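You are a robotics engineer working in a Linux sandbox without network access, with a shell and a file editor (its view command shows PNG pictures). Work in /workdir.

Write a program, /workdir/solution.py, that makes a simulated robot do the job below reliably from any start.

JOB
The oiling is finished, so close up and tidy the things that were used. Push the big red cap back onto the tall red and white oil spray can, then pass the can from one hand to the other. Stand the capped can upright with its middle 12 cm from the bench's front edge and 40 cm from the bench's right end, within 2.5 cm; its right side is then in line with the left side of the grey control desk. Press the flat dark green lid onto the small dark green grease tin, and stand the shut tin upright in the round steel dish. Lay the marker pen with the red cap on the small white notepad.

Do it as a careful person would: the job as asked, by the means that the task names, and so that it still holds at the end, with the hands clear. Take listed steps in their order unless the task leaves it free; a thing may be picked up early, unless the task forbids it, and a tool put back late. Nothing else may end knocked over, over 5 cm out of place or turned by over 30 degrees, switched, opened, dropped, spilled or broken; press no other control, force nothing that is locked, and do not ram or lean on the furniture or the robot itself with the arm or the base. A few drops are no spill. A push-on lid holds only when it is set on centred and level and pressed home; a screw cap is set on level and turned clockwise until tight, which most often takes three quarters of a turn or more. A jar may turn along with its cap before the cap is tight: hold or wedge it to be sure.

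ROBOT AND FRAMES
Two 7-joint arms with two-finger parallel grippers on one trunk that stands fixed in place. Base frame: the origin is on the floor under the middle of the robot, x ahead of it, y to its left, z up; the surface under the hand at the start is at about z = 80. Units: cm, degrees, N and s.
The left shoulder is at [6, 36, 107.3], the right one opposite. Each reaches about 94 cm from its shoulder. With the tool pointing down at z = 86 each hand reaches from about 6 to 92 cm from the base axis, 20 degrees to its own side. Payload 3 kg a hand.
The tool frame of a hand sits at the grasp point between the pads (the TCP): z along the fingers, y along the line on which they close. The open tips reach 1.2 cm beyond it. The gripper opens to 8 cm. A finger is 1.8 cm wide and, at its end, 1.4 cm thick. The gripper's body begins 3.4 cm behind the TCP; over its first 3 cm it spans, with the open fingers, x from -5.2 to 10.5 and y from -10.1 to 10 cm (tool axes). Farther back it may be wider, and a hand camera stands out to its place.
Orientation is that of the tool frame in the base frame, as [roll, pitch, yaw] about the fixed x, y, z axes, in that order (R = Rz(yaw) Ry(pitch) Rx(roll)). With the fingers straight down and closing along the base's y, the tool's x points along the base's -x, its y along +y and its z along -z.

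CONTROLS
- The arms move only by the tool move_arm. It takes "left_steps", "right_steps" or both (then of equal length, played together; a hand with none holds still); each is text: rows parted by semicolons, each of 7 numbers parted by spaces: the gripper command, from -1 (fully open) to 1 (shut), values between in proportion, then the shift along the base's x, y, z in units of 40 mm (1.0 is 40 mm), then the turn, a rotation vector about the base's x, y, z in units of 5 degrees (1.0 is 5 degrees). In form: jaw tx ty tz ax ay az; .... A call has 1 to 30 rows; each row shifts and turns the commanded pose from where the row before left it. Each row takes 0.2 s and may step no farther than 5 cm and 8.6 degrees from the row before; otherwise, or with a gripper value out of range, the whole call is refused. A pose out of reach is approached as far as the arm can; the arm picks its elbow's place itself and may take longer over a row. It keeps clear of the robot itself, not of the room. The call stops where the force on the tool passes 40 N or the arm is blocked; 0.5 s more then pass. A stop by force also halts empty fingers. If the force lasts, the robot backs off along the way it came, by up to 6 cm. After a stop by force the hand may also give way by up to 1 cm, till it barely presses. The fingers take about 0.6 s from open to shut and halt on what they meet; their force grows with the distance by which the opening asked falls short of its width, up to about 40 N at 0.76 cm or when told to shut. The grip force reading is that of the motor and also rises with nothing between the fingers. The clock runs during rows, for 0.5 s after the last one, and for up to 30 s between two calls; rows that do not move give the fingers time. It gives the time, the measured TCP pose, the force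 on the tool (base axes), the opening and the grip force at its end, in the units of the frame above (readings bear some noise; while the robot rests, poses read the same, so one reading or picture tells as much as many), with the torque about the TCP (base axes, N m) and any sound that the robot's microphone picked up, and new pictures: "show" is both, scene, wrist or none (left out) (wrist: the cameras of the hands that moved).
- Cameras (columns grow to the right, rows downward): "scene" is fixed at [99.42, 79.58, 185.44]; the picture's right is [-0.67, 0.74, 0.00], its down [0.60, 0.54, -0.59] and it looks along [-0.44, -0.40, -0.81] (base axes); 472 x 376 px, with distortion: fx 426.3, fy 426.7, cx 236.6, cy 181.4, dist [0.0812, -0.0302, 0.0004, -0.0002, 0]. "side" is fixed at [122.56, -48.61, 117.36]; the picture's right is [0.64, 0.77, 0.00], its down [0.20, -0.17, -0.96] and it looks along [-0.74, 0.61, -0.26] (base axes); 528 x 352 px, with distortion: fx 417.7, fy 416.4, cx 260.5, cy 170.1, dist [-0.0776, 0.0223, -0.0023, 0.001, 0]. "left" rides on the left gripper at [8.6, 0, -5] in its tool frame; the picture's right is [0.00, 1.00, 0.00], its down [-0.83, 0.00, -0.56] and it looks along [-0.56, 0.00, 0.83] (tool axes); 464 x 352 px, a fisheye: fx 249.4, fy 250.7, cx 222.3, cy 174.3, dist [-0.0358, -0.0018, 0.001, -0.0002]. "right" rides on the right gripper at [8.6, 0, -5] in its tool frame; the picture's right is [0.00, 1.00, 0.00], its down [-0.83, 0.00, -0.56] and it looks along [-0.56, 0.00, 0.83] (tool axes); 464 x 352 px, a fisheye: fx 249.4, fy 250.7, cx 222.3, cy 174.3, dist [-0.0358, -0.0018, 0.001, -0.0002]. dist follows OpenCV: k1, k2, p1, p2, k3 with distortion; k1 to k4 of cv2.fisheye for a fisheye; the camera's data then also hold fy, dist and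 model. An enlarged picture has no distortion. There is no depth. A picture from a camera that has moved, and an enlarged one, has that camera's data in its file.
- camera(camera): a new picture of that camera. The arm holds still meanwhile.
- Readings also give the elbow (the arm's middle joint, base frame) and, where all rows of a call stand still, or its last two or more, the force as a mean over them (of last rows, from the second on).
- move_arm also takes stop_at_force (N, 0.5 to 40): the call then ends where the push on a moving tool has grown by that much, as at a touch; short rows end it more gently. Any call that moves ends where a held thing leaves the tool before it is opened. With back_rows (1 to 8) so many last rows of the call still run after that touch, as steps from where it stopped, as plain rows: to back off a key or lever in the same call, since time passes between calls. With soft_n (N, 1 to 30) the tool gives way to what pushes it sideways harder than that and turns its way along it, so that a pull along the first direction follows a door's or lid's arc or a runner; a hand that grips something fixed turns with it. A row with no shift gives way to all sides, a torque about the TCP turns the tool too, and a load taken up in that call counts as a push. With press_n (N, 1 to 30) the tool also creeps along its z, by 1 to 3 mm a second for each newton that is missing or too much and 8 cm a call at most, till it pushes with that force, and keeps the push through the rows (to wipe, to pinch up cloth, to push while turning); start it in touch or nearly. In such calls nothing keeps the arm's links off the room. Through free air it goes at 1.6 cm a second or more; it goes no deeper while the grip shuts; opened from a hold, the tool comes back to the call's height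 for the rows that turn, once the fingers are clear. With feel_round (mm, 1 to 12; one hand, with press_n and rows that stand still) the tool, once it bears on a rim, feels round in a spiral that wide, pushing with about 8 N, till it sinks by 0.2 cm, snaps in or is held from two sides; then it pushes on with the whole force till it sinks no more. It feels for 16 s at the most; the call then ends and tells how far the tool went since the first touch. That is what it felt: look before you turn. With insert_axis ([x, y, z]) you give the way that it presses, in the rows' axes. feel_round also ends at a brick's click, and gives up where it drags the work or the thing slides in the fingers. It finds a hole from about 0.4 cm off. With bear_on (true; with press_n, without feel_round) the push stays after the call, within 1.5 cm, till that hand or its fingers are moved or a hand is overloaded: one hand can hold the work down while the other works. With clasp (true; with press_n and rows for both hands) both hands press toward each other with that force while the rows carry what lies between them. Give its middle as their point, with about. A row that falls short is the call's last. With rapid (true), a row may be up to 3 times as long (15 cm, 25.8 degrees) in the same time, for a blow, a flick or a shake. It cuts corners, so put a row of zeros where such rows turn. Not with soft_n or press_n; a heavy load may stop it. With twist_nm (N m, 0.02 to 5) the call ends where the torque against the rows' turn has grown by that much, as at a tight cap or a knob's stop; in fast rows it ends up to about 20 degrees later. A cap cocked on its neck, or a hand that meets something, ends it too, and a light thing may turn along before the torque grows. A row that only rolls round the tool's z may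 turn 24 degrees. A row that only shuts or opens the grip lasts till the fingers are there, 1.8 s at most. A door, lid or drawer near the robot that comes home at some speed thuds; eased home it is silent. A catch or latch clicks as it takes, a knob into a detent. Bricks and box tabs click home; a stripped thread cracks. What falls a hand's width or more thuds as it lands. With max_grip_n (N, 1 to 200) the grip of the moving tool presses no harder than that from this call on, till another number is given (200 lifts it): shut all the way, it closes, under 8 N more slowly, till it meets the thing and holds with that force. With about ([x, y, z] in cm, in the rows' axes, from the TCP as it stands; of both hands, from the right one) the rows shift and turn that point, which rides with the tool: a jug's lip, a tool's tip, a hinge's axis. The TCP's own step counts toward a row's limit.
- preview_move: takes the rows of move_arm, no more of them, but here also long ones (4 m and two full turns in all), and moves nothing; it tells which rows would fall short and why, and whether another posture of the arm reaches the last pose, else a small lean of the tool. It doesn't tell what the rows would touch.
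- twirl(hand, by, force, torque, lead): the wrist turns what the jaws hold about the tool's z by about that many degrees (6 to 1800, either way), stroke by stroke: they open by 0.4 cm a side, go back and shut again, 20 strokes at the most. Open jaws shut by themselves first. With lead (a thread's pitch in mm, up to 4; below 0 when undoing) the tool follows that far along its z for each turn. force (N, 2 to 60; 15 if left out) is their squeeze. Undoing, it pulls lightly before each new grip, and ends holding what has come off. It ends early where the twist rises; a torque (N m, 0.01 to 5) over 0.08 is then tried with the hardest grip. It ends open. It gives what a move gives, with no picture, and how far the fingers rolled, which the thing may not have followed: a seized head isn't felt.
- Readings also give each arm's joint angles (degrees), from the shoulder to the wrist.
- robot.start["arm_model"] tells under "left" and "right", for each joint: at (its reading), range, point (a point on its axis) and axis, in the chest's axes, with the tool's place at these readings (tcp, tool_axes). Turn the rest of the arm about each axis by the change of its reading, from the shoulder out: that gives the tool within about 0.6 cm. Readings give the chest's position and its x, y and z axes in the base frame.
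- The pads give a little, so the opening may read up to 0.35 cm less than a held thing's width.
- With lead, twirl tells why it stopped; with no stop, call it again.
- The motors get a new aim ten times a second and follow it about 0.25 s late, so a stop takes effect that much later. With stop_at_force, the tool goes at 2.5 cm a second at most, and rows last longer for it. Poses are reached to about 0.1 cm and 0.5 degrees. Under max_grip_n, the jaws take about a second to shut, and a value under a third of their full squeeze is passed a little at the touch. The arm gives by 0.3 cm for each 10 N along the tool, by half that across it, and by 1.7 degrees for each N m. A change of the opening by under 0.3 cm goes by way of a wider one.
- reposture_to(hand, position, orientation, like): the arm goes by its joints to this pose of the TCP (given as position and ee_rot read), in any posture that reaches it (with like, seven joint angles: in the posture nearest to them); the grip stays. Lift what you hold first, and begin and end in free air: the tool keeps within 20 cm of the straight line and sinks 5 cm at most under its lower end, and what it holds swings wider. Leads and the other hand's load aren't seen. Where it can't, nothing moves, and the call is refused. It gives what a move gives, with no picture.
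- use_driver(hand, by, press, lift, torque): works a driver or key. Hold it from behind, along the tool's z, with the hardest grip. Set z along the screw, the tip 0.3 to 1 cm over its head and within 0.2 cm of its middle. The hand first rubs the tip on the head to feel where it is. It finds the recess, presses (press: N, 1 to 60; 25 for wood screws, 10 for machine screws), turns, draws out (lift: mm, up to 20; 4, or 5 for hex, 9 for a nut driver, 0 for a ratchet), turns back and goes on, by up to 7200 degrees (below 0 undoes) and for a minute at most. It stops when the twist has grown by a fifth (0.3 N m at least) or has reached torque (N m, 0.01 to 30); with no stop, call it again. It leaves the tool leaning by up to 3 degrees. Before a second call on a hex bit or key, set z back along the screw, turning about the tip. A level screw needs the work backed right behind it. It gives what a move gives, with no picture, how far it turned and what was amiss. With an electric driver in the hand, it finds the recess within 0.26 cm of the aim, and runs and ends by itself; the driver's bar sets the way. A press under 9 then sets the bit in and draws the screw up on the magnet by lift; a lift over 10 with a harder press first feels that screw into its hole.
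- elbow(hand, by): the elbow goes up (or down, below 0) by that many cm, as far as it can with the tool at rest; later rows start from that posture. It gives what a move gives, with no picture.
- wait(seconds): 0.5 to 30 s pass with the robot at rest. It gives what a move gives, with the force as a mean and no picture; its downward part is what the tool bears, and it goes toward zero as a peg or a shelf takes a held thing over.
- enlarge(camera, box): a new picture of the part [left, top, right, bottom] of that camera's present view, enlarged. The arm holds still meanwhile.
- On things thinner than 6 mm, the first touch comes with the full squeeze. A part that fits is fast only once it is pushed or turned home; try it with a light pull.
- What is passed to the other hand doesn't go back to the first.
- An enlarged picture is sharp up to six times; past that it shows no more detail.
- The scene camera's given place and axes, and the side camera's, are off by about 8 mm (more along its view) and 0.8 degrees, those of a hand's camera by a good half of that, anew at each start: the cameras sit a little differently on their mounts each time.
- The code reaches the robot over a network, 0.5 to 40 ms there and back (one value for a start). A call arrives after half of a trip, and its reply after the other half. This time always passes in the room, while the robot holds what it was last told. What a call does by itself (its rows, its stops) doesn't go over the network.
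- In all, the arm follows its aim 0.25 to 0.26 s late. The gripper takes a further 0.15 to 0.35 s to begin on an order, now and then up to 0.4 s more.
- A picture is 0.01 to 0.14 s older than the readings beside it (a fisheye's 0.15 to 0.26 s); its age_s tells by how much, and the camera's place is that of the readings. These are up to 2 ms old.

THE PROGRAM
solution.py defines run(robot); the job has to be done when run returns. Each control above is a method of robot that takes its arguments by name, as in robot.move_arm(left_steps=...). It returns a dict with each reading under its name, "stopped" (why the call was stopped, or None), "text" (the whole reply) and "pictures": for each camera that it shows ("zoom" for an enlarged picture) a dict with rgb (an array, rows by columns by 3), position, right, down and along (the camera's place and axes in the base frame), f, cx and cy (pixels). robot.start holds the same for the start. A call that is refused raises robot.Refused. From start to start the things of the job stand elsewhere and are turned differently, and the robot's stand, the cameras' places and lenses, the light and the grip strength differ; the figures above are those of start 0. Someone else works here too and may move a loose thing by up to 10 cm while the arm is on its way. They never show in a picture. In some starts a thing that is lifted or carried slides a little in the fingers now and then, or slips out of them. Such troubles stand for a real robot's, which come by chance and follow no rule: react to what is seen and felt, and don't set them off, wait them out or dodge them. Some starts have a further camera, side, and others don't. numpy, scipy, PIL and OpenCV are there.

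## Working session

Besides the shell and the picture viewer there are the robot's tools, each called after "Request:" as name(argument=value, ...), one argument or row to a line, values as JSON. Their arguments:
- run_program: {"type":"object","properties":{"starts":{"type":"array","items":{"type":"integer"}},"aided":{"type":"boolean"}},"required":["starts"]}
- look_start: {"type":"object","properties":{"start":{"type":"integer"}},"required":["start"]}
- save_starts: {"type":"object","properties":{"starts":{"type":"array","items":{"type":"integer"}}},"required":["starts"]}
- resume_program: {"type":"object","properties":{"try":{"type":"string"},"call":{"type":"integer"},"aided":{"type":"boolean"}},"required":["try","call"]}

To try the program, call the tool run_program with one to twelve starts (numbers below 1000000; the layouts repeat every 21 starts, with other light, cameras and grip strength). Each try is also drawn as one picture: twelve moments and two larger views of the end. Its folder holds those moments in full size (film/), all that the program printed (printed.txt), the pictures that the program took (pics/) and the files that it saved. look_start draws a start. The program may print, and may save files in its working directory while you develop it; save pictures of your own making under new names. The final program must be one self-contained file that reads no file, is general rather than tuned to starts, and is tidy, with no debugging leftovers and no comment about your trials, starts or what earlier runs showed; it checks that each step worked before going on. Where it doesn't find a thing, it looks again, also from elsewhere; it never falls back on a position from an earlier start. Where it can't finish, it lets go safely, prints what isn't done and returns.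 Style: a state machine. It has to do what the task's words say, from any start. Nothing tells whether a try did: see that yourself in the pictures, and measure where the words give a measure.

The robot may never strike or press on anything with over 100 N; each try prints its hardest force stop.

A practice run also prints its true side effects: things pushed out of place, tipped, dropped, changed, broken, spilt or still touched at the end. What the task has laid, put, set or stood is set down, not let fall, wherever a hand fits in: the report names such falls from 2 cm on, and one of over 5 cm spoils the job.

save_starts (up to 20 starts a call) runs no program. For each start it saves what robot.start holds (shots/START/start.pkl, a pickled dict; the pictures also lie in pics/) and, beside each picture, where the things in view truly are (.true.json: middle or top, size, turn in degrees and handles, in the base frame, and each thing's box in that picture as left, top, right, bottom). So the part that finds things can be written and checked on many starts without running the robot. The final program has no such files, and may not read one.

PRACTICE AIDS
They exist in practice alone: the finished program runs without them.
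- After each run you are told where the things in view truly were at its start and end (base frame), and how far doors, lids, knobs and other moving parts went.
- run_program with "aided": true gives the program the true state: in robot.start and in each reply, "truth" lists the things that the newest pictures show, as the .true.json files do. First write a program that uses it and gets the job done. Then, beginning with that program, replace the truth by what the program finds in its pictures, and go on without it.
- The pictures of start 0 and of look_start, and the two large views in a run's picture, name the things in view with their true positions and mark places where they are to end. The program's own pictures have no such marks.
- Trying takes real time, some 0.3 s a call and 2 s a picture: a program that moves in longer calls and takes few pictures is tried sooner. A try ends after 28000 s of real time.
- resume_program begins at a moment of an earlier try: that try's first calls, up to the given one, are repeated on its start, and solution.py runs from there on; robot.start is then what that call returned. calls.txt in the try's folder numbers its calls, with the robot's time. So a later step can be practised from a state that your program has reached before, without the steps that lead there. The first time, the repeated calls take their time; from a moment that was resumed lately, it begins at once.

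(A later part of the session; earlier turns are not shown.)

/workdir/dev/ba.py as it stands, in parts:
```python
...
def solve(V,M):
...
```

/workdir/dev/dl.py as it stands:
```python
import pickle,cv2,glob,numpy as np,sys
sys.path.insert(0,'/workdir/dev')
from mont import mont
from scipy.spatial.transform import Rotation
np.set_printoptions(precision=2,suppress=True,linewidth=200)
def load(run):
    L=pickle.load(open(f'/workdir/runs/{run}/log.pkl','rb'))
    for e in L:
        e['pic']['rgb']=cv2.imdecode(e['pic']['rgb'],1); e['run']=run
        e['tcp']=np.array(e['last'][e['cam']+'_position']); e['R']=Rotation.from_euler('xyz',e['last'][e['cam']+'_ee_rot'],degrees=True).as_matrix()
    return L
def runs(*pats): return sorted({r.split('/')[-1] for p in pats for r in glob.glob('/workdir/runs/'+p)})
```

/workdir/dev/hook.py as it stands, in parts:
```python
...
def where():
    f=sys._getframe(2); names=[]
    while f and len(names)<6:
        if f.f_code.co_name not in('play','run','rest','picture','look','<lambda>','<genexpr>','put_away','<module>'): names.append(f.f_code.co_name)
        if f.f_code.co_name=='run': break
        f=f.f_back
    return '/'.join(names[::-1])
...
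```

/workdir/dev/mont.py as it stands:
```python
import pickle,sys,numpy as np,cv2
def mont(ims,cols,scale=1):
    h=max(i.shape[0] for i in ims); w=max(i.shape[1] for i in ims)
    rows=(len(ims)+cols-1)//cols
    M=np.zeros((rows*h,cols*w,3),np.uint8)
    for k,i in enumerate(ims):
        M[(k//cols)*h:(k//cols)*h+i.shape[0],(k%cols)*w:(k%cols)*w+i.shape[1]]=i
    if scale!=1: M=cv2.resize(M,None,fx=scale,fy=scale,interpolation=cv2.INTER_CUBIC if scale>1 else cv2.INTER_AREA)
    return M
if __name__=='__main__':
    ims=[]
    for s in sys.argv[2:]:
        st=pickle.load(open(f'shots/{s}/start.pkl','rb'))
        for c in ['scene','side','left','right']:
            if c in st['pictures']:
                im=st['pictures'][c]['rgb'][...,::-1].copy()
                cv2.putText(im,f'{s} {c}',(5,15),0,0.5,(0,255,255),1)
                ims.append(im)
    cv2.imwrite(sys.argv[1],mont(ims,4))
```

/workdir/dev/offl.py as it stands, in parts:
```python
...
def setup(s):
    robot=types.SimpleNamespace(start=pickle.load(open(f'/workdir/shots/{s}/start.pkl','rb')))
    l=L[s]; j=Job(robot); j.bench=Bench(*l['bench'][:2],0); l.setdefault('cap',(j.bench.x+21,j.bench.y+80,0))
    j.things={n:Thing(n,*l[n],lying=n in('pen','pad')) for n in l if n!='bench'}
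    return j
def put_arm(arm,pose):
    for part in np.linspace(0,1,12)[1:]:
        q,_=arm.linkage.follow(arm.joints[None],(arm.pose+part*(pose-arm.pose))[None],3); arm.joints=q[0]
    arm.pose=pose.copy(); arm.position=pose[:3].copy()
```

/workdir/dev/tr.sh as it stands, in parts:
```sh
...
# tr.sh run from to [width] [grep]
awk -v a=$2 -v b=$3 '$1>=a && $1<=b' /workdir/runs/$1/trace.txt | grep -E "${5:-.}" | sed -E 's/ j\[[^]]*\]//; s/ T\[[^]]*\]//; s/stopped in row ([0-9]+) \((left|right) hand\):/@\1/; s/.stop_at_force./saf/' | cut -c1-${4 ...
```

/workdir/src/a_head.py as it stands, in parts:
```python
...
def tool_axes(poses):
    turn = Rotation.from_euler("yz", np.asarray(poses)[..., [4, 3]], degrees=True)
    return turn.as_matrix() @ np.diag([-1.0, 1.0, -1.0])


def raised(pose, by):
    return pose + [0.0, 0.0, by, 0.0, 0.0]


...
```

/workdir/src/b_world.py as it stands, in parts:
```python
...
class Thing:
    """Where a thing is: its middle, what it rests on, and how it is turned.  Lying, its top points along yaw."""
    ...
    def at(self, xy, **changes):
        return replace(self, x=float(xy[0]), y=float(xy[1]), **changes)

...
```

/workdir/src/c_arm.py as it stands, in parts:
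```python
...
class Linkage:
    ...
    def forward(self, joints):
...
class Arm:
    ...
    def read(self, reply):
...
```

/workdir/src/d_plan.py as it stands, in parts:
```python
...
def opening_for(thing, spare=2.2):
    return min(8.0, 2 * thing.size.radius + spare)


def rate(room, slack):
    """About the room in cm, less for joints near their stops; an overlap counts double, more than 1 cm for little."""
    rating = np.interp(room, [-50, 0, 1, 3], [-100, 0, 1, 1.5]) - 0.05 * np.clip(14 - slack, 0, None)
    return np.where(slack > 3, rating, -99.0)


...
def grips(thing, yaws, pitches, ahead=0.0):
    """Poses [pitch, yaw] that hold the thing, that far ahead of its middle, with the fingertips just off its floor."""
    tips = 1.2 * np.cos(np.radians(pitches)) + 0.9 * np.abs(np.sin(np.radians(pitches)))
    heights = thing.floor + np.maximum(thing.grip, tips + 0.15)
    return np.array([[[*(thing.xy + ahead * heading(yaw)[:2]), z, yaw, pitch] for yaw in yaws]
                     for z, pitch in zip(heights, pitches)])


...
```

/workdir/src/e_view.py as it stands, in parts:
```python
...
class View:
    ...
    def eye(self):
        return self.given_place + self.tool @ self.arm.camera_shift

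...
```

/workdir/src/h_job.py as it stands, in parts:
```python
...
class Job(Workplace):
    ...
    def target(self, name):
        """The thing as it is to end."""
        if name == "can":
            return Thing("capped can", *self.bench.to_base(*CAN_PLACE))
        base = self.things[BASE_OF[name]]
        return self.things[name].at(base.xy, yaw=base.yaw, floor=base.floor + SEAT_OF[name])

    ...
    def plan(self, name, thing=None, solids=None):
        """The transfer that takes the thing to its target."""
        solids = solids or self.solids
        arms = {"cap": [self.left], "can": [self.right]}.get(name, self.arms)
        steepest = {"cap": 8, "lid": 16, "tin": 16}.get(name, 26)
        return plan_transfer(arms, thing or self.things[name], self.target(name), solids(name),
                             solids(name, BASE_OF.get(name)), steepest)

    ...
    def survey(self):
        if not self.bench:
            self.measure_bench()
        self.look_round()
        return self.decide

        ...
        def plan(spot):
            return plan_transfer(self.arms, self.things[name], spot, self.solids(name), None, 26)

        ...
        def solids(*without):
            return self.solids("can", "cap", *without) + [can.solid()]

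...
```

```bash
cd /workdir; sed -n 1,400p runs/035_start16/trace.txt | awk '$1>=100 && $1<=182' | sed -E 's/ T\[[^]]*\]//; s/stopped in row ([0-9]+) \((left|right) hand\):/@\1/; s/.stop_at_force./saf/' | cut -c1-230 | sed -n 1,90p; echo; grep -E "shut_tin" runs/034_start16/trace.txt | sed -E 's/ T\[[^]]*\]//' | cut -c1-230 | head -24
```

```text
100 t179.0 pass_can/pick/travel/move/_inj_play l n4  -> [80.39, 23.71, 103.32] [179.8, 0.0, 149.9] w7.99 F[0.2, -0.4, -0.5] j[4, 42, 9, 62, -7, 76, -18]  
101 t179.7 pass_can/pick/look_again/_inj_play l n1  -> [80.4, 23.7, 103.27] [179.8, -0.1, 149.9] w7.99 F[-0.34, -0.19, -0.05] j[4, 42, 9, 62, -7, 76, -18]  
102 pic left pass_can/pick/look_again
102   seen can [0.08 0.03] missing []
103 t180.6 pass_can/pick/descend/move/_inj_play l n1  -> [80.4, 23.7, 103.28] [179.8, -0.1, 149.9] w7.99 F[-1.1, 0.2, 0.3] j[4, 42, 9, 62, -7, 76, -18]  
104 t182.5 pass_can/pick/descend/feel/_inj_play l n7 {saf: 5.0} -> [80.47, 23.67, 99.77] [179.7, -0.1, 149.9] w7.99 F[0.1, -0.4, 0.3] j[4, 44, 9, 65, -7, 72, -18]  
105 t183.3 pass_can/pick/look_again/_inj_play l n1  -> [80.46, 23.69, 99.76] [179.8, -0.1, 149.9] w7.99 F[-0.06, -0.12, -0.34] j[4, 44, 9, 65, -7, 72, -18]  
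106 pic left pass_can/pick/look_again
106   seen can [0.08 0.08] missing []
107 t186.7 pass_can/pick/feel/_inj_play l n14 {saf: 5.0} -> [80.4, 23.66, 95.13] [179.8, -0.1, 149.9] w7.99 F[-1.2, 0.5, -0.2] j[4, 45, 9, 69, -7, 66, -17]  
108 t188.1 pass_can/pick/close/set_opening/_inj_play l n1  -> [80.39, 23.62, 95.13] [179.8, -0.1, 149.9] w6.47 F[-0.43, -0.17, 0.02] j[4, 45, 9, 69, -7, 66, -17]  
108   route can 1.1s (80 24 h0.0) (80 24 h0.0) (80 24 h4.3) (80 17 h4.3) (80 17 h10.3) (79 12 h10.3) (79 12 h10.3) (77 4 h10.3) (77 4 h4.3) (76 2 h4.3) (76 2 h4.3) (66 -5 h4.3) (66 -5 h4.3)
109 t194.5 pass_can/travel/move/_inj_play l n24  -> [77.17, 4.39, 105.36] [179.7, -0.2, 91.7] w6.46 F[-0.5, 0.5, -3.5] j[17, 54, 18, 39, -15, 88, -60]  
110 t198.0 pass_can/travel/move/_inj_play l n15  -> [66.22, -5.33, 99.37] [-179.9, -0.2, 50.1] w6.46 F[0.1, 0.5, -2.7] j[16, 40, 27, 75, -18, 69, -86]  
111 t203.4 pass_can/travel/move/_inj_play r n24  -> [56.6, -17.29, 101.54] [178.7, -86.1, 56.8] w7.98 F[0.1, 0.0, 0.1] j[37, 1, -30, 147, 125, 66, 26]  
112 t204.1 pass_can/travel/move/_inj_play r n1  -> [57.08, -16.01, 101.19] [-48.2, -89.9, -82.0] w7.98 F[-0.2, 0.5, 0.7] j[38, 3, -28, 148, 136, 68, 21]  
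113 t204.9 pass_can/travel/descend/move/_inj_play r n1  -> [57.12, -16.04, 101.36] [-36.3, -89.8, -93.8] w7.98 F[-0.9, -0.2, 0.3] j[38, 2, -28, 148, 136, 68, 21]  
114 t207.6 pass_can/travel/descend/feel/_inj_play r n11 {saf: 5.0} -> [57.14, -16.0, 96.01] [-37.7, -89.8, -92.5] w7.98 F[1.4, 0.6, 0.1] j[41, 13, -31, 147, 139, 77, 19]  
115 t208.7 pass_can/move/_inj_play r n3  -> [62.22, -9.88, 92.39] [-28.6, -89.7, -101.4] w7.98 F[0.1, -0.2, 0.4] j[41, 26, -25, 134, 148, 77, 21]  
116 t209.4 pass_can/move/_inj_play r n1  -> [62.07, -10.15, 92.06] [-178.2, -89.7, 48.1] w7.98 F[0.0, 0.8, -1.1] j[41, 26, -25, 135, 148, 77, 20]  
117 t210.8 pass_can/_inj_play l n4  -> [66.2, -5.35, 99.42] [-180.0, -0.2, 50.2] w6.46 F[-0.1, -0.09, -3.21] j[16, 40, 27, 75, -18, 69, -86]  
118 t213.9 pass_can/feel/_inj_play r n13 {saf: 5.0} -> [65.97, -5.51, 91.91] [-177.1, -89.7, 47.0] w7.98 F[0.9, -0.2, -0.6] j[43, 32, -23, 124, 152, 72, 23]  
119 t215.4 pass_can/close/set_opening/_inj_play r n1  -> [66.0, -5.53, 91.92] [117.0, -89.5, 112.9] w6.52 F[0.24, -0.05, 0.13] j[43, 32, -24, 124, 152, 72, 22]  
120 t216.3 pass_can/let_go/set_opening/_inj_play l n1  -> [66.21, -5.35, 99.46] [-179.9, -0.2, 50.2] w7.97 F[0.0, 0.15, -0.62] j[16, 40, 27, 75, -18, 69, -86]  
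121 t217.2 pass_can/move/_inj_play l n2  -> [66.3, -5.45, 104.34] [-179.9, -0.2, 50.1] w7.97 F[0.4, 0.3, -0.6] j[16, 39, 28, 70, -18, 75, -87]  
122 t222.0 pass_can/park/move/_inj_play l n21  -> [41.95, 46.03, 110.07] [-179.8, 0.1, -179.7] w7.97 F[-0.6, -0.7, 1.2] j[-22, -33, 6, 146, 4, 67, -19]  
123 t226.6 stand_can/lower/feel/_inj_play r n22 {saf: 3.0} -> [66.06, -5.5, 87.56] [106.6, -89.4, 123.3] w6.52 F[0.6, 0.6, -0.8] j[42, 38, -22, 122, 154, 76, 21] @20 touch 
124 t227.7 stand_can/lower/let_go/set_opening/_inj_play r n1  -> [66.05, -5.5, 87.56] [168.5, -89.7, 61.4] w8.00 F[0.22, 0.02, -0.18] j[42, 38, -22, 122, 154, 76, 22]  
125 t229.4 stand_can/withdraw/move/_inj_play r n5  -> [61.47, -10.91, 88.18] [-133.1, -89.4, 3.0] w8.00 F[1.2, 0.2, -0.5] j[40, 32, -24, 134, 149, 82, 20]  
126 t230.9 stand_can/withdraw/move/_inj_play r n5  -> [56.37, -17.16, 101.86] [-135.8, -89.3, 5.7] w8.00 F[0.3, 0.4, 1.0] j[38, 0, -30, 149, 134, 67, 22]  
127 t231.7 stand_can/look_again/_inj_play r n1  -> [56.37, -17.16, 101.87] [-132.3, -89.4, 2.2] w8.00 F[-0.16, -0.16, 0.1] j[38, 0, -30, 149, 134, 67, 22]  
128 pic right stand_can/look_again
128   seen can [-0.27 -0.1 ] missing []
129 t237.4 stand_can/park/move/_inj_play r n24  -> [42.75, -44.75, 109.61] [-179.9, -3.8, 174.1] w8.00 F[0.0, 0.5, -0.5] j[26, -36, -34, 142, -20, 73, 10]  
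130 t238.1 stand_can/park/move/_inj_play r n1  -> [42.19, -45.93, 110.0] [179.9, 0.1, 179.5] w8.00 F[0.1, -0.2, 0.6] j[26, -40, -36, 145, -24, 71, 6]  
131 t243.3 shut_tin/pick/travel/move/_inj_play r n16  -> [77.08, -7.16, 101.14] [179.9, -15.8, 119.7] w6.89 F[-0.5, 0.2, 0.0] j[29, 52, -22, 50, 33, 85, 70]  
132 t244.8 shut_tin/pick/travel/descend/move/_inj_play r n1  -> [77.2, -7.19, 101.19] [179.9, -15.8, 119.7] w6.89 F[0.8, 0.0, 0.2] j[29, 53, -22, 49, 33, 86, 70]  
133 t250.1 shut_tin/pick/travel/descend/feel/_inj_play r n24 {saf: 5.0} -> [77.05, -7.27, 89.01] [179.9, -15.8, 119.7] w6.89 F[-0.8, -0.5, 0.0] j[30, 57, -20, 59, 34, 72, 66]  
134 t251.4 shut_tin/pick/travel/descend/feel/_inj_play r n4 {saf: 5.0} -> [77.07, -7.25, 87.08] [-180.0, -15.8, 119.7] w6.89 F[0.7, -0.4, 0.2] j[30, 58, -20, 59, 34, 71, 65]  
135 t252.2 shut_tin/pick/look_again/_inj_play r n1  -> [77.07, -7.25, 87.09] [179.9, -15.8, 119.7] w6.89 F[0.05, 0.04, -0.11] j[30, 58, -20, 59, 34, 71, 65]  
136 pic right shut_tin/pick/look_again
136   seen lid [-0.04 -0.13] missing []
137 t253.1 shut_tin/pick/descend/move/_inj_play r n1  -> [76.94, -7.05, 86.99] [179.9, -15.8, 119.7] w6.89 F[-0.5, -0.8, -0.3] j[30, 58, -20, 60, 34, 70, 66]  
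138 t255.0 shut_tin/pick/descend/feel/_inj_play r n7 {saf: 5.0} -> [77.01, -7.06, 83.78] [179.9, -15.8, 119.7] w6.89 F[0.4, 0.4, -0.6] j[31, 62, -21, 59, 37, 69, 64]  
139 t255.7 shut_tin/pick/look_again/_inj_play r n1  -> [77.0, -7.06, 83.78] [179.9, -15.8, 119.7] w6.89 F[0.28, 0.32, 0.17] j[31, 62, -21, 59, 37, 69, 64]  
140 pic right shut_tin/pick/look_again
140   seen lid [-0.01 -0.11] missing []
141 t257.8 shut_tin/pick/feel/_inj_play r n7 {saf: 5.0} -> [77.0, -7.14, 81.6] [-180.0, -15.8, 119.7] w6.89 F[0.0, -0.2, 0.5] j[30, 64, -21, 58, 37, 67, 64]  
142 t259.4 shut_tin/pick/close/set_opening/_inj_play r n1  -> [77.0, -7.14, 81.6] [179.9, -15.8, 119.7] w4.60 F[0.05, 0.07, -0.15] j[30, 64, -21, 58, 37, 67, 64]  
143 t260.2 draw_back/draw_back/halt/_inj_play l n1  -> [42.04, 46.03, 110.04] [-179.9, 0.0, -179.9] w7.97 F[-0.23, 0.0, -0.28] j[-22, -32, 6, 146, 4, 67, -19]  
144 t260.9 draw_back/draw_back/halt/_inj_play r n1  -> [77.0, -7.14, 81.6] [179.9, -15.8, 119.7] w4.60 F[0.34, 0.28, -0.29] j[30, 64, -21, 58, 37, 67, 64]  
145 t262.0 put_back/move/_inj_play r n2  -> [76.96, -7.12, 83.61] [-180.0, -15.8, 119.7] w4.60 F[0.3, 0.1, -0.2] j[31, 62, -21, 59, 37, 68, 64]  
145   route lid 0.1s (77 -7 h2.0) (77 -7 h2.0) (77 -7 h2.1) (77 -7 h2.1) (77 -7 h1.1) (77 -7 h1.1) (77 -7 h1.1)
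146 t264.0 put_back/put/travel/move/_inj_play r n7  -> [77.05, -7.05, 82.67] [179.9, -15.8, 119.7] w4.60 F[0.9, 0.2, 0.8] j[30, 63, -20, 58, 37, 68, 64]  
147 t265.9 put_back/put/set_down/lower/feel/_inj_play r n9 {saf: 3.0} -> [77.0, -7.11, 81.55] [-180.0, -15.8, 119.7] w4.60 F[-1.1, -0.2, 0.2] j[30, 64, -20, 58, 37, 67, 64] @7 touch 
148 t267.0 put/set_down/lower/let_go/set_opening/_inj_play r n1  -> [77.0, -7.1, 81.55] [-180.0, -15.8, 119.7] w5.88 F[0.09, 0.19, 0.1] j[30, 64, -20, 58, 37, 67, 64]  
149 t268.1 put_back/put/set_down/rise/move/_inj_play r n3  -> [76.9, -7.03, 86.51] [-180.0, -15.8, 119.7] w5.88 F[-1.0, -0.9, 0.6] j[31, 59, -21, 60, 36, 70, 65]  
150 t268.9 put_back/put/set_down/rise/look_again/_inj_play r n1  -> [76.91, -7.04, 86.5] [-180.0, -15.8, 119.7] w5.88 F[0.05, 0.3, 0.02] j[31, 59, -21, 60, 36, 70, 65]  
151 pic right put_back/put/set_down/rise/look_again
151   seen lid [-0.07 -0.1 ] missing []
152 t272.5 survey/_look_round/look_round/travel/move/_inj_play r n14  -> [67.88, -31.24, 113.48] [180.0, -26.1, -179.6] w7.99 F[-1.1, 0.7, -0.8] j[17, 36, -22, 57, 12, 115, -2]  
153 t273.2 survey/_look_round/look_round/_inj_play r n1  -> [67.88, -31.23, 113.48] [-179.8, -26.2, -179.9] w7.99 F[0.05, -0.03, 0.19] j[17, 36, -22, 57, 12, 115, -2]  
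154 pic right survey/_look_round/look_round
155 t275.7 survey/_look_round/look_round/travel/move/_inj_play r n9  -> [67.98, -6.93, 113.39] [-179.4, -25.8, 149.8] w7.99 F[-0.4, -1.5, 1.3] j[26, 44, -15, 44, 30, 111, 50]  
156 t276.4 survey/_look_round/look_round/_inj_play r n1  -> [68.01, -6.96, 113.35] [-179.5, -26.0, 150.0] w7.99 F[0.17, -0.13, -0.19] j[26, 44, -15, 44, 30, 111, 49]  
157 pic right survey/_look_round/look_round
158 t280.7 _look_round/look_round/travel/park/move/_inj_play r n14  -> [41.96, -45.8, 110.1] [-179.6, 0.0, 180.0] w7.99 F[0.9, 0.6, 0.0] j[22, -39, -32, 145, -21, 71, 3]  
159 t284.7 survey/_look_round/look_round/travel/move/_inj_play l n13  -> [67.09, 12.85, 112.67] [-179.9, -18.1, 180.0] w7.97 F[-0.3, 0.2, 0.5] j[2, 35, 26, 61, -7, 103, 26]  
160 t286.2 survey/_look_round/look_round/_inj_play l n1  -> [67.12, 12.74, 112.67] [-179.9, -18.1, 179.9] w7.97 F[0.02, 0.19, -0.07] j[2, 35, 26, 61, -7, 103, 26]  
161 pic left survey/_look_round/look_round
162 t288.7 survey/_look_round/look_round/travel/move/_inj_play l n9  -> [67.0, 36.49, 112.76] [-179.8, -18.1, 179.9] w7.97 F[-0.4, -1.6, 0.8] j[-17, 24, 22, 76, -7, 99, 4]  
163 t289.4 survey/_look_round/look_round/travel/move/_inj_play l n1  -> [67.11, 36.96, 112.94] [179.6, -17.8, -179.9] w7.97 F[-0.2, -0.8, 0.1] j[-17, 24, 22, 76, -8, 99, 4]  
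164 t290.1 survey/_look_round/look_round/_inj_play l n1  -> [67.1, 36.98, 112.91] [179.6, -17.9, -179.9] w7.97 F[0.04, 0.13, 0.25] j[-17, 24, 22, 76, -8, 99, 4]  
165 pic left survey/_look_round/look_round
165   seen dish [ 0.12 -0.78], pad [ 0.24 -0.35], can [ 0.06 -0.14], tin [-0.05  0.02], pen [ 0.25 -0.28] tilt 18, lid [-0.14 -0.08] missing []
166 t302.6 shut_tin/pick/travel/park/move/_inj_play l n9  -> [42.04, 46.42, 109.97] [179.9, 0.4, 180.0] w7.97 F[1.1, 0.7, -0.2] j[-28, -33, 10, 146, 6, 66, -22]  
167 t304.1 shut_tin/pick/travel/park/move/_inj_play l n1  -> [42.04, 46.04, 110.03] [180.0, -0.4, 180.0] w7.97 F[0.0, -0.1, 0.4] j[-28, -33, 11, 145, 6, 67, -21]  
168 t308.1 shut_tin/pick/travel/move/_inj_play r n16  -> [76.79, -6.92, 101.12] [-179.6, -16.0, 120.1] w6.88 F[0.3, 1.1, -0.1] j[28, 52, -18, 50, 30, 85, 71]  
169 t308.9 shut_tin/pick/travel/descend/move/_inj_play r n1  -> [76.84, -6.98, 101.21] [-179.7, -16.0, 120.0] w6.88 F[1.1, -0.4, 0.1] j[27, 52, -18, 50, 30, 85, 71]  
170 t315.0 shut_tin/pick/travel/descend/feel/_inj_play r n24 {saf: 5.0} -> [76.85, -6.95, 89.17] [-179.7, -16.0, 120.1] w6.88 F[-0.1, 0.1, -0.6] j[28, 56, -16, 59, 31, 72, 67]  
171 t316.3 shut_tin/pick/travel/descend/feel/_inj_play r n4 {saf: 5.0} -> [76.82, -7.01, 87.13] [-179.7, -16.0, 120.1] w6.88 F[-0.1, 0.4, 0.2] j[28, 58, -16, 60, 31, 70, 66]  
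172 t317.1 shut_tin/pick/look_again/_inj_play r n1  -> [76.81, -7.01, 87.14] [-179.7, -16.0, 120.1] w6.88 F[-0.04, 0.03, -0.12] j[28, 58, -16, 60, 31, 70, 66]  
173 pic right shut_tin/pick/look_again
173   seen lid [-0.04 -0.13] missing []
174 t317.9 shut_tin/pick/descend/move/_inj_play r n1  -> [76.89, -7.07, 87.12] [-179.7, -16.0, 120.0] w6.88 F[-0.4, -0.9, -0.3] j[28, 58, -16, 59, 31, 71, 66]  
175 t319.9 shut_tin/pick/descend/feel/_inj_play r n7 {saf: 5.0} -> [76.87, -7.14, 83.83] [-179.7, -16.0, 120.0] w6.88 F[0.0, 0.4, -0.1] j[28, 61, -15, 59, 32, 68, 66]  
176 t320.6 shut_tin/pick/look_again/_inj_play r n1  -> [76.86, -7.14, 83.83] [-179.7, -16.0, 120.1] w6.88 F[-0.12, 0.24, -0.16] j[28, 61, -15, 59, 32, 68, 66]  
177 pic right shut_tin/pick/look_again
177   seen lid [-0.09 -0.1 ] missing []
178 t322.6 shut_tin/pick/feel/_inj_play r n7 {saf: 5.0} -> [76.86, -7.13, 81.68] [-179.7, -16.0, 120.1] w6.88 F[0.6, -0.3, -0.9] j[27, 63, -15, 58, 32, 66, 65]  

148 t270.3 shut_tin/pick/travel/move r n24  -> [67.88, -11.57, 101.55] [179.9, -30.2, -168.8] w6.91 F[-0.1, 0.1, 0.4] j[35, 57, -35, 43, 29, 117, 0]  
149 t274.2 shut_tin/pick/travel/move r n17  -> [76.85, -7.13, 100.83] [179.8, 16.0, -59.6] w6.91 F[-0.1, 0.2, -0.1] j[27, 52, -18, 51, 29, 85, -109]  
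150 t275.0 shut_tin/pick/travel/descend/move r n1  -> [76.87, -7.19, 100.55] [179.7, 16.1, -59.8] w6.91 F[-0.3, 0.3, 0.4] j[27, 52, -18, 51, 29, 84, -109]  
151 t280.3 shut_tin/pick/travel/descend/feel r n24 {'stop_at_force': 5.0} -> [76.86, -7.1, 88.98] [179.8, 16.1, -59.8] w6.91 F[-0.7, -1.0, 0.4] j[29, 57, -17, 59, 32, 72, -114]  
152 t281.4 shut_tin/pick/travel/descend/feel r n3 {'stop_at_force': 5.0} -> [76.86, -7.12, 87.47] [179.7, 16.1, -59.8] w6.91 F[0.6, -1.0, -0.1] j[28, 58, -17, 59, 32, 71, -114]  
153 t282.2 shut_tin/pick/look_again r n1  -> [76.86, -7.14, 87.47] [179.7, 16.1, -59.8] w6.91 F[-0.19, -0.12, -0.33] j[28, 58, -17, 59, 32, 71, -114]  
154 pic right shut_tin/pick/look_again
155 t283.0 shut_tin/pick/descend/move r n1  -> [76.76, -6.8, 87.34] [179.7, 16.1, -59.8] w6.91 F[0.4, 0.1, -0.2] j[29, 58, -17, 59, 32, 71, -114]  
156 t285.1 shut_tin/pick/descend/feel r n8 {'stop_at_force': 5.0} -> [76.79, -6.83, 83.77] [179.8, 16.1, -59.8] w6.91 F[0.9, 0.1, 0.1] j[28, 61, -16, 59, 32, 68, -114]  
157 t285.9 shut_tin/pick/look_again r n1  -> [76.78, -6.81, 83.78] [179.8, 16.1, -59.8] w6.91 F[-0.17, 0.04, 0.28] j[28, 61, -16, 59, 32, 68, -114]  
158 pic right shut_tin/pick/look_again
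159 t286.7 shut_tin/pick/settle r n1  -> [76.89, -6.98, 83.66] [179.8, 16.1, -60.3] w6.91 F[0.3, 0.5, 0.9] j[28, 61, -16, 59, 32, 68, -114]  
160 t288.6 shut_tin/pick/feel r n7 {'stop_at_force': 5.0} -> [76.82, -6.82, 81.56] [179.8, 16.1, -60.3] w6.91 F[-0.5, 0.7, 0.6] j[28, 63, -15, 58, 32, 66, -114]  
161 t289.5 shut_tin/pick/settle r n1  -> [76.94, -6.89, 81.57] [-180.0, 15.8, -59.9] w6.91 F[-0.2, 0.7, 0.4] j[28, 63, -15, 58, 32, 66, -115]  
162 t291.2 shut_tin/pick/close/set_opening r n1  -> [76.94, -6.91, 81.46] [179.9, 15.8, -60.0] w4.56 F[0.02, -0.08, 0.07] j[28, 63, -15, 58, 32, 66, -115]  
163 t297.9 shut_tin/bring/travel/move r n24  -> [76.81, 1.69, 97.13] [180.0, 15.7, -107.8] w4.56 F[-1.4, -0.1, 0.5] j[41, 51, -25, 63, 35, 62, -61]  
164 t303.3 shut_tin/bring/travel/move r n24  -> [76.4, 8.38, 93.79] [-180.0, 16.1, -147.2] w4.56 F[-0.3, -0.3, -0.5] j[51, 60, -34, 57, 35, 55, -14]  
165 t305.6 shut_tin/bring/travel/move r n9  -> [75.07, 11.45, 88.22] [179.8, 15.9, -165.1] w4.56 F[0.7, -0.1, -0.3] j[54, 68, -36, 52, 33, 53, 10]  
166 t306.3 shut_tin/bring/look_again r n1  -> [75.09, 11.4, 88.18] [179.8, 15.9, -165.0] w4.56 F[-0.01, 0.13, -0.21] j[54, 68, -36, 52, 33, 53, 10]  
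167 pic right shut_tin/bring/look_again held err [-0.08  0.   -0.02] tilt 0 true off [ 0.4 -0.2]
168 t307.2 shut_tin/seat_lid/move r n1  -> [75.11, 11.4, 87.31] [179.8, 15.9, -165.0] w4.56 F[0.3, 0.1, 0.3] j[53, 68, -36, 52, 34, 53, 10]  
169 t307.9 shut_tin/seat_lid r n1  -> [75.1, 11.38, 87.35] [179.8, 15.9, -165.0] w4.56 F[-0.29, 0.04, -0.1] j[54, 68, -36, 52, 34, 53, 10]  
170 pic right shut_tin/seat_lid held err [-0.09 -0.08  0.01] tilt 0 true off [ 0.4 -0.1]
171 t308.9 shut_tin/seat_lid/creep r n2  -> [75.1, 11.38, 87.35] [179.8, 15.9, -165.0] w4.56 F[-0.22, -0.08, -0.12] j[54, 68, -36, 52, 34, 53, 10]  
```

```bash
cd /workdir; cat dev/offl.py; echo ------; cat dev/sim.py; echo -----; cat dev/ed.py; cat dev/unused.py | head -30
```

```text
import sys,pickle,time,types,glob
exec(''.join(open(f).read() for f in sorted(glob.glob('/workdir/src/*.py'))))
np.set_printoptions(precision=2,suppress=True,linewidth=200)
L=pickle.load(open('/workdir/dev/layouts.pkl','rb'))
def setup(s):
    robot=types.SimpleNamespace(start=pickle.load(open(f'/workdir/shots/{s}/start.pkl','rb')))
    l=L[s]; j=Job(robot); j.bench=Bench(*l['bench'][:2],0); l.setdefault('cap',(j.bench.x+21,j.bench.y+80,0))
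    j.things={n:Thing(n,*l[n],lying=n in('pen','pad')) for n in l if n!='bench'}
    return j
def put_arm(arm,pose):
    for part in np.linspace(0,1,12)[1:]:
        q,_=arm.linkage.follow(arm.joints[None],(arm.pose+part*(pose-arm.pose))[None],3); arm.joints=q[0]
    arm.pose=pose.copy(); arm.position=pose[:3].copy()
------
# offline walk through the job with ideal handling: prints the routes
exec(open('/workdir/dev/offl.py').read())
sys.path.insert(0,'/workdir/dev'); import lay
from mont import mont
from multiprocessing import Pool
COL=dict(can=(255,0,0),tin=(0,120,0),lid=(0,200,200),pen=(200,0,200),cap=(0,0,255))
def walk(s):
    j=setup(s); T=j.things; im,P=lay.canvas(L[s],str(s)); out=[]; t0=time.time()
    def carry(name,tr,target,base=None,over=None):
        arm=tr.arm; put_arm(arm,tr.pick); arm.load=Load(name,T[name],tr.pick,2*T[name].size.radius); arm.opening=0; arm.width=arm.load.width
        if name=='can':
            place=arm.load.pose_for(target,plan_side_grip(j.right,target.xy,j.solids())[1][3])
        else: place=plan_place(arm,target,j.solids(base))
        lvl=T[base].floor+T[base].height+1.2 if base else BENCH+CARRY_HEIGHT
        R=[arm.pose,*plan_route(arm,at_height(place,arm.load.height_over(lvl)),j.solids(),j.bench)]
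        H=[arm.load.carried(p).floor-80 for p in R]; h0=arm.load.play+.6; hi=0
        for a,b,h in zip(R,R[1:],H):
            cv2.line(im,P(*a[:2]),P(*b[:2]),COL[name],1 if h<h0+.5 else 3); hi+=np.linalg.norm((a-b)[:2])*(h>h0+.5)
        out.append('%s%s %.1f h%.0f/%.0f'%(name,arm.side[0],tr.rating,max(H),hi)+(' askew %d'%wrapped(place[3]-target.yaw,180) if name=='pen' else ''))
        T[name]=arm.load.carried(place) if name=='pen' else target; arm.load=None; put_arm(arm,arm.home); arm.width=8
    j.pick=lambda name,plan:(name,plan())
    j.put=lambda a,best:(carry(a[0],a[1],best),cv2.circle(im,P(*best.xy),9,COL[a[0]],1))
    for a in j.arms: put_arm(a,a.home)
    while j.hemmed_in(): j.make_room()
    out.append('|')
    carry('cap',j.plan('cap'),j.target('cap'),'can'); del T['cap']; j.loose.remove('cap'); T['can']=replace(T['can'],kind='capped can')
    carry('can',plan_transfer([j.left],T['can'],j.target('can'),j.solids('can'),None,0),j.target('can')); j.passed=True; j.set_at['can']=T['can'].xy
    while j.hemmed_in(): j.make_room()
    carry('lid',j.plan('lid'),j.target('lid'),'tin'); del T['lid']; j.loose.remove('lid'); T['tin']=replace(T['tin'],kind='shut tin')
    carry('tin',j.plan('tin'),j.target('tin'),'dish'); carry('pen',j.plan('pen'),j.target('pen'),'pad')
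    return im,'%2d '%s+' '.join(out)+' %.0fs'%(time.time()-t0)
if __name__=='__main__':
    R=Pool(4).map(walk,[int(a) for a in sys.argv[1:]] or range(21))
    print('\n'.join(r[1] for r in R)); cv2.imwrite('/workdir/dev/a.png',mont([r[0] for r in R],3))
-----
def sub(f,a,b):
    p='/workdir/src/'+f; s=open(p).read(); assert s.count(a)==1,(f,a,s.count(a)); open(p,'w').write(s.replace(a,b))
import ast,collections,re
src=open('/workdir/solution.py').read(); t=ast.parse(src)
uses=collections.Counter()
for n in ast.walk(t):
    if isinstance(n,ast.Name) and isinstance(n.ctx,ast.Load): uses[n.id]+=1
    if isinstance(n,ast.Attribute) and isinstance(n.ctx,ast.Load): uses[n.attr]+=1
defs=set()
for n in ast.walk(t):
    if isinstance(n,(ast.FunctionDef,ast.ClassDef)): defs.add(n.name)
    if isinstance(n,ast.Name) and isinstance(n.ctx,ast.Store): defs.add(n.id)
    if isinstance(n,ast.Attribute) and isinstance(n.ctx,ast.Store): defs.add(n.attr)
    if isinstance(n,ast.alias): defs.add(n.asname or n.name)
print('never used:',sorted(d for d in defs if not uses[d]))
for f in ast.walk(t):
    if isinstance(f,ast.FunctionDef):
        st={n.id for n in ast.walk(f) if isinstance(n,ast.Name) and isinstance(n.ctx,ast.Store)}|{a.arg for a in f.args.args}
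        ld={n.id for n in ast.walk(f) if isinstance(n,ast.Name) and isinstance(n.ctx,ast.Load)}
        if st-ld-{'_','self'}: print(f.name,st-ld-{'_','self'})
print('long:',[i+1 for i,l in enumerate(src.split('\n')) if len(l)>120], 'lines',src.count('\n'))
```

```bash
cd /workdir; cp -r src dev/old/src7b; cat > /tmp/t.py <<'E'
exec(open('/workdir/dev/offl.py').read())
j=setup(16); T=j.things
del T['cap']; j.loose.remove('cap'); T['can']=Thing('capped can',66.1,-5.3); j.passed=True
T['pen']=T['pen'].at((77.1,-25.5),yaw=-124)
r=j.right
put_arm(j.left,j.left.home)
r.joints=np.radians([26,-40,-36,145,-24,71,6]); r.pose=r.home.copy()
print(np.degrees(r.linkage.limits).T)
tr=j.plan('lid'); print(tr.rating,tr.arm.side,tr.pick)
tg=j.target('lid')
for arm in j.arms:
  for p in (0,8,-8,16,-16):
    g=grips(tg,arm.yaws,np.array([p]))[0]
    room,slack=arm.survey(np.stack([g,raised(g,5)]),j.solids('lid','tin'),opening_for(tg,1.2))
    rt=rate(room.min(0),slack.min(0)); k=rt.argmax()
    g2=grips(T['lid'],arm.yaws,np.array([p]))[0]
    room2,slack2=arm.survey(np.stack([g2,raised(g2,5)]),j.solids('lid'),opening_for(tg))
    rt2=rate(room2.min(0),slack2.min(0)); k2=rt2.argmax()
    print(arm.side,p,'place',arm.yaws[k],rt[k].round(2),room.min(0)[k].round(1),slack.min(0)[k].round(1),'| pick',arm.yaws[k2],rt2[k2].round(2),room2.min(0)[k2].round(1),slack2.min(0)[k2].round(1))
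g=grips(tg,r.yaws,np.array([-16]))[0]
print(r.yaws)
print([a.min(0) for a in r.survey(np.stack([g,raised(g,5)]),j.solids('lid','tin'),opening_for(tg,1.2))])
r.joints=np.radians([30,64,-21,58,37,67,64]); r.pose=np.array([77,-7.14,81.6,-60.3,-15.8])
print([a.min(0) for a in r.survey(np.stack([g,raised(g,5)]),j.solids('lid','tin'),opening_for(tg,1.2))])
E
python3 /tmp/t.py
```

```text
[[-164.  -99. -164.    6. -164.  -33. -209.]
 [ 164.   99.  164.  174.  164.  179.  119.]]
0.275611635916844 right [ 77.    -7.    81.55 -45.    16.  ]
left 0 place 15.0 1.5 3.8 41.5 | pick 90.0 -99.0 -2.3 -23.5
left 8 place 15.0 1.5 3.7 31.2 | pick 90.0 -99.0 -2.5 -21.6
left -8 place 30.0 1.5 3.0 47.8 | pick 90.0 -99.0 -2.5 -27.3
left 16 place 15.0 1.5 3.7 16.6 | pick -210.0 -7.5 -3.8 21.0
left -16 place -15.0 1.5 3.3 57.5 | pick -60.0 -6.04 -3.0 17.8
right 0 place -90.0 -99.0 2.0 -25.5 | pick 45.0 -2.24 -1.1 27.3
right 8 place -90.0 -99.0 2.0 -26.2 | pick -45.0 0.13 0.1 20.7
right -8 place -90.0 -99.0 2.1 -27.2 | pick 165.0 0.24 0.3 13.2
right 16 place 195.0 1.47 2.9 16.0 | pick -60.0 0.6 0.6 20.9
right -16 place 30.0 1.32 2.3 17.4 | pick 120.0 0.32 0.3 21.0
[-90. -75. -60. -45. -30. -15.   0.  15.  30.  45.  60.  75.  90. 105. 120. 135. 150. 165. 180. 195. 210. 225.]
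[array([2.14, 2.66, 2.32, 1.97, 2.66, 3.27, 2.3 , 2.27, 2.28, 1.86, 1.6 , 1.62, 1.76, 2.09, 2.28, 1.27, 1.27, 1.27, 1.27, 1.27, 1.27, 1.27]), array([-29.11, -27.51, -26.31, -30.38, -21.  ,  -0.44,  10.97,  15.71,  17.36,  16.53,  13.15,   6.02, -20.35, -21.88, -24.19, -25.59, -26.86, -28.08, -29.18, -29.96, -33.1 , -34.39])]
[array([2.14, 2.66, 2.32, 2.06, 2.66, 3.27, 2.3 , 2.27, 2.02, 1.36, 1.06, 1.15, 1.47, 1.69, 2.28, 1.27, 1.27, 1.27, 1.27, 1.27, 1.27, 1.27]), array([-28.61, -26.08, -25.44, -29.14, -21.57,  -0.77,  11.01,  15.99,  17.94,  17.43,  14.34,   7.48,  -7.48, -23.68, -23.56, -25.12, -26.5 , -28.2 , -30.24, -33.01, -36.35, -39.97])]
```

```bash
cd /workdir; cat > /tmp/t.py <<'E'
exec(open('/workdir/dev/offl.py').read())
j=setup(16); T=j.things
r=j.right
tg=j.target('lid')
def ik(arm,flat,parts,rounds,last,cap7):
    lk=arm.linkage; joints=np.tile(arm.joints,(len(flat),1))
    def follow(joints,poses,rounds):
        wanted = tool_axes(poses)
        for left in range(rounds, -1, -1):
            tcp, tool, points, axes = lk.forward(joints)
            twist = Rotation.from_matrix(wanted @ tool.transpose(0, 2, 1)).as_rotvec()
            error = np.hstack([(poses[:, :3] - tcp) / 30, twist])
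            if not left: return joints, 30 * np.linalg.norm(error, axis=1)
            effect = np.concatenate([np.cross(axes, tcp[:, None] - points) / 30, axes], 2)
            damped = effect.transpose(0, 2, 1) @ effect + 1e-3 * np.eye(6)
            step = (effect @ np.linalg.solve(damped, error[..., None]))[..., 0]
            step /= np.maximum(1, np.abs(step[:,:cap7]).max(1, keepdims=True) / 0.6)
            joints = np.clip(joints + step, *lk.limits.T)
    for p in np.linspace(0,1,parts+1)[1:-1]: joints,_=follow(joints,arm.pose+p*(flat-arm.pose),rounds)
    joints,miss=follow(joints,flat,last)
    return np.where(miss<.3,lk.slack(joints),-20-miss),joints
r.joints=np.radians([30,64,-21,58,37,67,64]); r.pose=np.array([77,-7.14,81.6,-60.3,15.8])
g=grips(tg,r.yaws,np.array([16]))[0]
for a in ((5,1,5,7),(5,1,5,6),(9,1,5,7),(60,2,5,7)):
    s,q=ik(r,g,*a); print(a,s[-8:],np.degrees(q[-3]))
r.joints=np.radians([26,-40,-36,145,-24,71,6]); r.pose=r.home.copy()
for a in ((5,1,5,7),(5,1,5,6),(9,1,5,7),(60,2,5,7)):
    s,q=ik(r,g,*a); print(a,s[-8:],np.degrees(q[-3]))
E
python3 /tmp/t.py
```

```text
(5, 1, 5, 7) [-24.39 -22.56 -20.98 -18.8  -26.48 -40.4  -43.91 -50.34] [  34.29   99.     -6.04    6.      0.53   80.75 -158.68]
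(5, 1, 5, 6) [-24.37 -22.57 -21.63  -0.56 -29.69 -39.2   17.54  16.5 ] [  35.02   99.     -3.66    6.     -2.13   78.65 -158.77]
(9, 1, 5, 7) [-26.01 -33.04 -20.97  -0.69  11.13 -38.99 -39.78 -39.55] [  34.67   99.     -6.74    6.      0.84   78.13 -158.47]
(60, 2, 5, 7) [-23.9  -22.56 -21.16  -3.28  11.08 -28.32 -39.69  17.28] [  35.41   93.92   -0.08    6.     -5.69   72.9  -158.64]
(5, 1, 5, 7) [-25.07 -22.03 -21.65  -0.62  11.05  16.    17.9   12.64] [  42.8    65.48  -14.74   52.      9.5    48.67 -162.07]
(5, 1, 5, 6) [-25.07 -22.87 -21.64  -0.68  10.98  15.92  17.82  11.87] [  43.9    65.79  -16.89   51.92   11.96   48.86 -162.97]
(9, 1, 5, 7) [-24.08 -22.6  -20.99  -0.61  11.09  16.02  17.89  11.98] [  42.34   65.37  -13.84   52.02    8.47   48.61 -161.69]
(60, 2, 5, 7) [-24.99 -27.3  -20.99  -0.61  11.15  16.11  18.02  14.03] [  39.93   64.89   -9.21   52.11    3.19   48.4  -159.74]
```

```bash
cd /workdir; grep -r "slipped" runs/*/printed.txt | sed 's/runs\///; s/\/printed.txt//' | awk '{print}' | cut -c1-120; ls runs | wc -l
```

```text
009_start2:lay_pen: the pen slipped out of the right hand
009_start3:make_room: the lid slipped out of the left hand
009_start7:make_room: the lid slipped out of the left hand
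010_start8:cap_can: the cap slipped out of the left hand
010_start8:recover: the pen slipped out of the right hand
011_start8:stow_tin: the tin slipped out of the left hand
014_start3:cap_can: the cap slipped out of the left hand
015_start2:cap_can: the cap slipped out of the left hand
015_start3:lay_pen: the pen slipped out of the right hand
016_start3:lay_pen: the pen slipped out of the right hand
016_start7:lay_pen: the pen slipped out of the right hand
016_start8:pass_can: the can slipped out of the left hand
020_start3:make_room: the lid slipped out of the left hand
020_start8:shut_tin: the lid slipped out of the right hand
020_start8:lay_pen: the pen slipped out of the right hand
021_start44:cap_can: the cap slipped out of the left hand
021_start44:pass_can: the can slipped out of the left hand
021_start7:shut_tin: the lid slipped out of the left hand
022_start58:make_room: the pen slipped out of the right hand
022_start58:cap_can: the cap slipped out of the left hand
022_start59:lay_pen: the pen slipped out of the right hand
022_start60:cap_can: the cap slipped out of the left hand
022_start61:shut_tin: the lid slipped out of the left hand
024_start0:make_room: the lid slipped out of the right hand
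024_start0:cap_can: the cap slipped out of the left hand
024_start1:cap_can: the cap slipped out of the left hand
024_start10:cap_can: the cap slipped out of the left hand
024_start11:make_room: the tin slipped out of the left hand
024_start11:make_room: the lid slipped out of the right hand
024_start11:cap_can: the cap slipped out of the left hand
024_start4:make_room: the lid slipped out of the left hand
024_start4:cap_can: the cap slipped out of the left hand
024_start4:pass_can: the can slipped out of the left hand
024_start5:make_room: the lid slipped out of the left hand
024_start5:cap_can: the cap slipped out of the left hand
024_start5:pass_can: the can slipped out of the left hand
024_start6:make_room: the lid slipped out of the right hand
024_start6:cap_can: the cap slipped out of the left hand
024_start6:pass_can: the can slipped out of the left hand
024_start6:stow_tin: the tin slipped out of the right hand
024_start6:lay_pen: the pen slipped out of the right hand
024_start9:make_room: the lid slipped out of the left hand
024_start9:cap_can: the cap slipped out of the left hand
024_start9:pass_can: the can slipped out of the left hand
024_start9:stow_tin: the tin slipped out of the left hand
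024_start9:lay_pen: the pen slipped out of the right hand
025_start11:pass_can: the can slipped out of the left hand
026_start1:cap_can: the cap slipped out of the left hand
026_start1:pass_can: the can slipped out of the left hand
026_start10:cap_can: the cap slipped out of the left hand
026_start10:pass_can: the can slipped out of the left hand
026_start11:make_room: the tin slipped out of the left hand
026_start11:cap_can: the cap slipped out of the left hand
026_start11:pass_can: the can slipped out of the left hand
026_start4:cap_can: the cap slipped out of the left hand
026_start4:pass_can: the can slipped out of the left hand
026_start6:cap_can: the cap slipped out of the left hand
026_start6:pass_can: the can slipped out of the left hand
026_start9:cap_can: the cap slipped out of the left hand
026_start9:cap_can: the cap slipped out of the left hand
026_start9:pass_can: the can slipped out of the left hand
027_start1:cap_can: the cap slipped out of the left hand
027_start10:cap_can: the cap slipped out of the left hand
027_start10:pass_can: the can slipped out of the left hand
027_start10:stow_tin: the tin slipped out of the right hand
027_start11:make_room: the tin slipped out of the left hand
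027_start11:cap_can: the cap slipped out of the left hand
027_start11:pass_can: the can slipped out of the left hand
027_start4:cap_can: the cap slipped out of the left hand
027_start4:pass_can: the can slipped out of the left hand
027_start4:stow_tin: the tin slipped out of the left hand
027_start6:cap_can: the cap slipped out of the left hand
027_start6:pass_can: the can slipped out of the left hand
027_start6:stow_tin: the tin slipped out of the left hand
027_start9:make_room: the lid slipped out of the left hand
027_start9:cap_can: the cap slipped out of the left hand
027_start9:pass_can: the can slipped out of the left hand
027_start9:stow_tin: the tin slipped out of the left hand
028_start1:cap_can: the cap slipped out of the left hand
028_start1:stow_tin: the tin slipped out of the right hand
028_start12:make_room: the tin slipped out of the left hand
028_start12:cap_can: the cap slipped out of the left hand
028_start16:make_room: the lid slipped out of the left hand
028_start16:make_room: the lid slipped out of the left hand
028_start16:cap_can: the cap slipped out of the left hand
028_start16:stow_tin: the tin slipped out of the left hand
028_start16:lay_pen: the pen slipped out of the right hand
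028_start18:cap_can: the cap slipped out of the left hand
028_start3:cap_can: the cap slipped out of the left hand
028_start3:stow_tin: the tin slipped out of the left hand
028_start7:cap_can: the cap slipped out of the left hand
028_start7:stow_tin: the tin slipped out of the left hand
029_start0:cap_can: the cap slipped out of the left hand
029_start16:make_room: the lid slipped out of the right hand
029_start2:pass_can: the can slipped out of the left hand
029_start2:stow_tin: the tin slipped out of the left hand
029_start7:make_room: the lid slipped out of the left hand
029_start7:pass_can: the can slipped out of the left hand
030_start16:lay_pen: the pen slipped out of the right hand
031_start112:make_room: the lid slipped out of the left hand
031_start115:pass_can: the can slipped out of the left hand
034_start0:pass_can: the can slipped out of the left hand
034_start0:stow_tin: the tin slipped out of the left hand
034_start16:cap_can: the cap slipped out of the left hand
034_start3:cap_can: the cap slipped out of the left hand
035_start16:make_room: the pen slipped out of the right hand
168
```

```bash
cd /workdir; cat dev/vl.py dev/lg.py dev/mont.py | head -80; ls runs/035_start3 runs/035_start3/pics | head -30
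```

```text
import sys,types,time; sys.path.insert(0,'/workdir/dev')
from dl import *
exec(''.join(open(f).read() for f in sorted(glob.glob('/workdir/src/[a-f]*.py'))))
def mkview(e,shift):
    return View(e['pic'],types.SimpleNamespace(position=e['tcp'],axes=e['R'],camera_shift=shift,width=e['last'][e['cam']+'_gripper_width']))
def prep(run):
    L=load(run); sh={}
    for e in L:
        if e['tag']=='fing' :
            r=find_camera_shift(mkview(e,np.zeros(3))); sh[e['cam']]=r[0] if isinstance(r,tuple) else r; e['con']=r
    b=[e['truth']['bench']['top'] for e in L if 'bench' in e['truth']][0]; b=Bench(b[0]-14.2,b[1]-80,0)
    for e in L: e['view']=mkview(e,sh[e['cam']]); e['bench']=b
    return L
import pickle,cv2,sys,numpy as np
sys.path.insert(0,'/workdir/dev')
from mont import mont
def pics(run,pred):
    L=pickle.load(open(f'runs/{run}/log.pkl','rb'))
    return [(e,list(e['rep']['pictures'].values())[0]) for e in L if pred(e)]
import pickle,sys,numpy as np,cv2
def mont(ims,cols,scale=1):
    h=max(i.shape[0] for i in ims); w=max(i.shape[1] for i in ims)
    rows=(len(ims)+cols-1)//cols
    M=np.zeros((rows*h,cols*w,3),np.uint8)
    for k,i in enumerate(ims):
        M[(k//cols)*h:(k//cols)*h+i.shape[0],(k%cols)*w:(k%cols)*w+i.shape[1]]=i
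    if scale!=1: M=cv2.resize(M,None,fx=scale,fy=scale,interpolation=cv2.INTER_CUBIC if scale>1 else cv2.INTER_AREA)
    return M
if __name__=='__main__':
    ims=[]
    for s in sys.argv[2:]:
        st=pickle.load(open(f'shots/{s}/start.pkl','rb'))
        for c in ['scene','side','left','right']:
            if c in st['pictures']:
                im=st['pictures'][c]['rgb'][...,::-1].copy()
                cv2.putText(im,f'{s} {c}',(5,15),0,0.5,(0,255,255),1)
                ims.append(im)
    cv2.imwrite(sys.argv[1],mont(ims,4))
runs/035_start3:
calls.txt
film
film.png
log.pkl
pics
printed.txt
solution.py
trace.txt

runs/035_start3/pics:
000_left.json
000_left.png
000_right.json
000_right.png
000_scene.json
000_scene.png
000_side.json
000_side.png
003_zoom.json
003_zoom.png
008_zoom.json
008_zoom.png
013_zoom.json
013_zoom.png
018_zoom.json
018_zoom.png
022_zoom.json
022_zoom.png
027_zoom.json
```

```bash
cd /workdir; cat > /tmp/t.py <<'E'
import pickle,cv2,sys,numpy as np
sys.path.insert(0,'/workdir/dev')
from mont import mont
ims=[]
for run,lo,hi in (('035_start3',141,192),('035_start20',113,163)):
    L=pickle.load(open(f'runs/{run}/log.pkl','rb'))
    for e in L:
        if lo<=e['n']<=hi and 'lid' in e['truth']:
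            p=e['pic']; im=cv2.imdecode(p['rgb'],1)[...,::-1]
            c=np.array(e['truth']['lid']['centre'])-p['position']; s=np.array([c@p['right'],c@p['down'],c@p['along']])
            u,v=(s[:2]/s[2]*p['f']+[p['cx'],p['cy']]).astype(int)
            if 30<u<im.shape[1]-30 and 30<v<im.shape[0]-30:
                cr=cv2.getRectSubPix(np.ascontiguousarray(im),(130,130),(float(u),float(v))); cr=cv2.resize(cr,None,fx=2,fy=2,interpolation=cv2.INTER_CUBIC)
                cv2.putText(cr,f"{run[4:]} {e['n']}",(5,15),0,.5,(0,255,255),1); ims.append(cr)
print(len(ims),im.shape); cv2.imwrite('dev/b.png',mont(ims[:15],5))
E
python3 /tmp/t.py
```

```text
17 (464, 464, 3)
```

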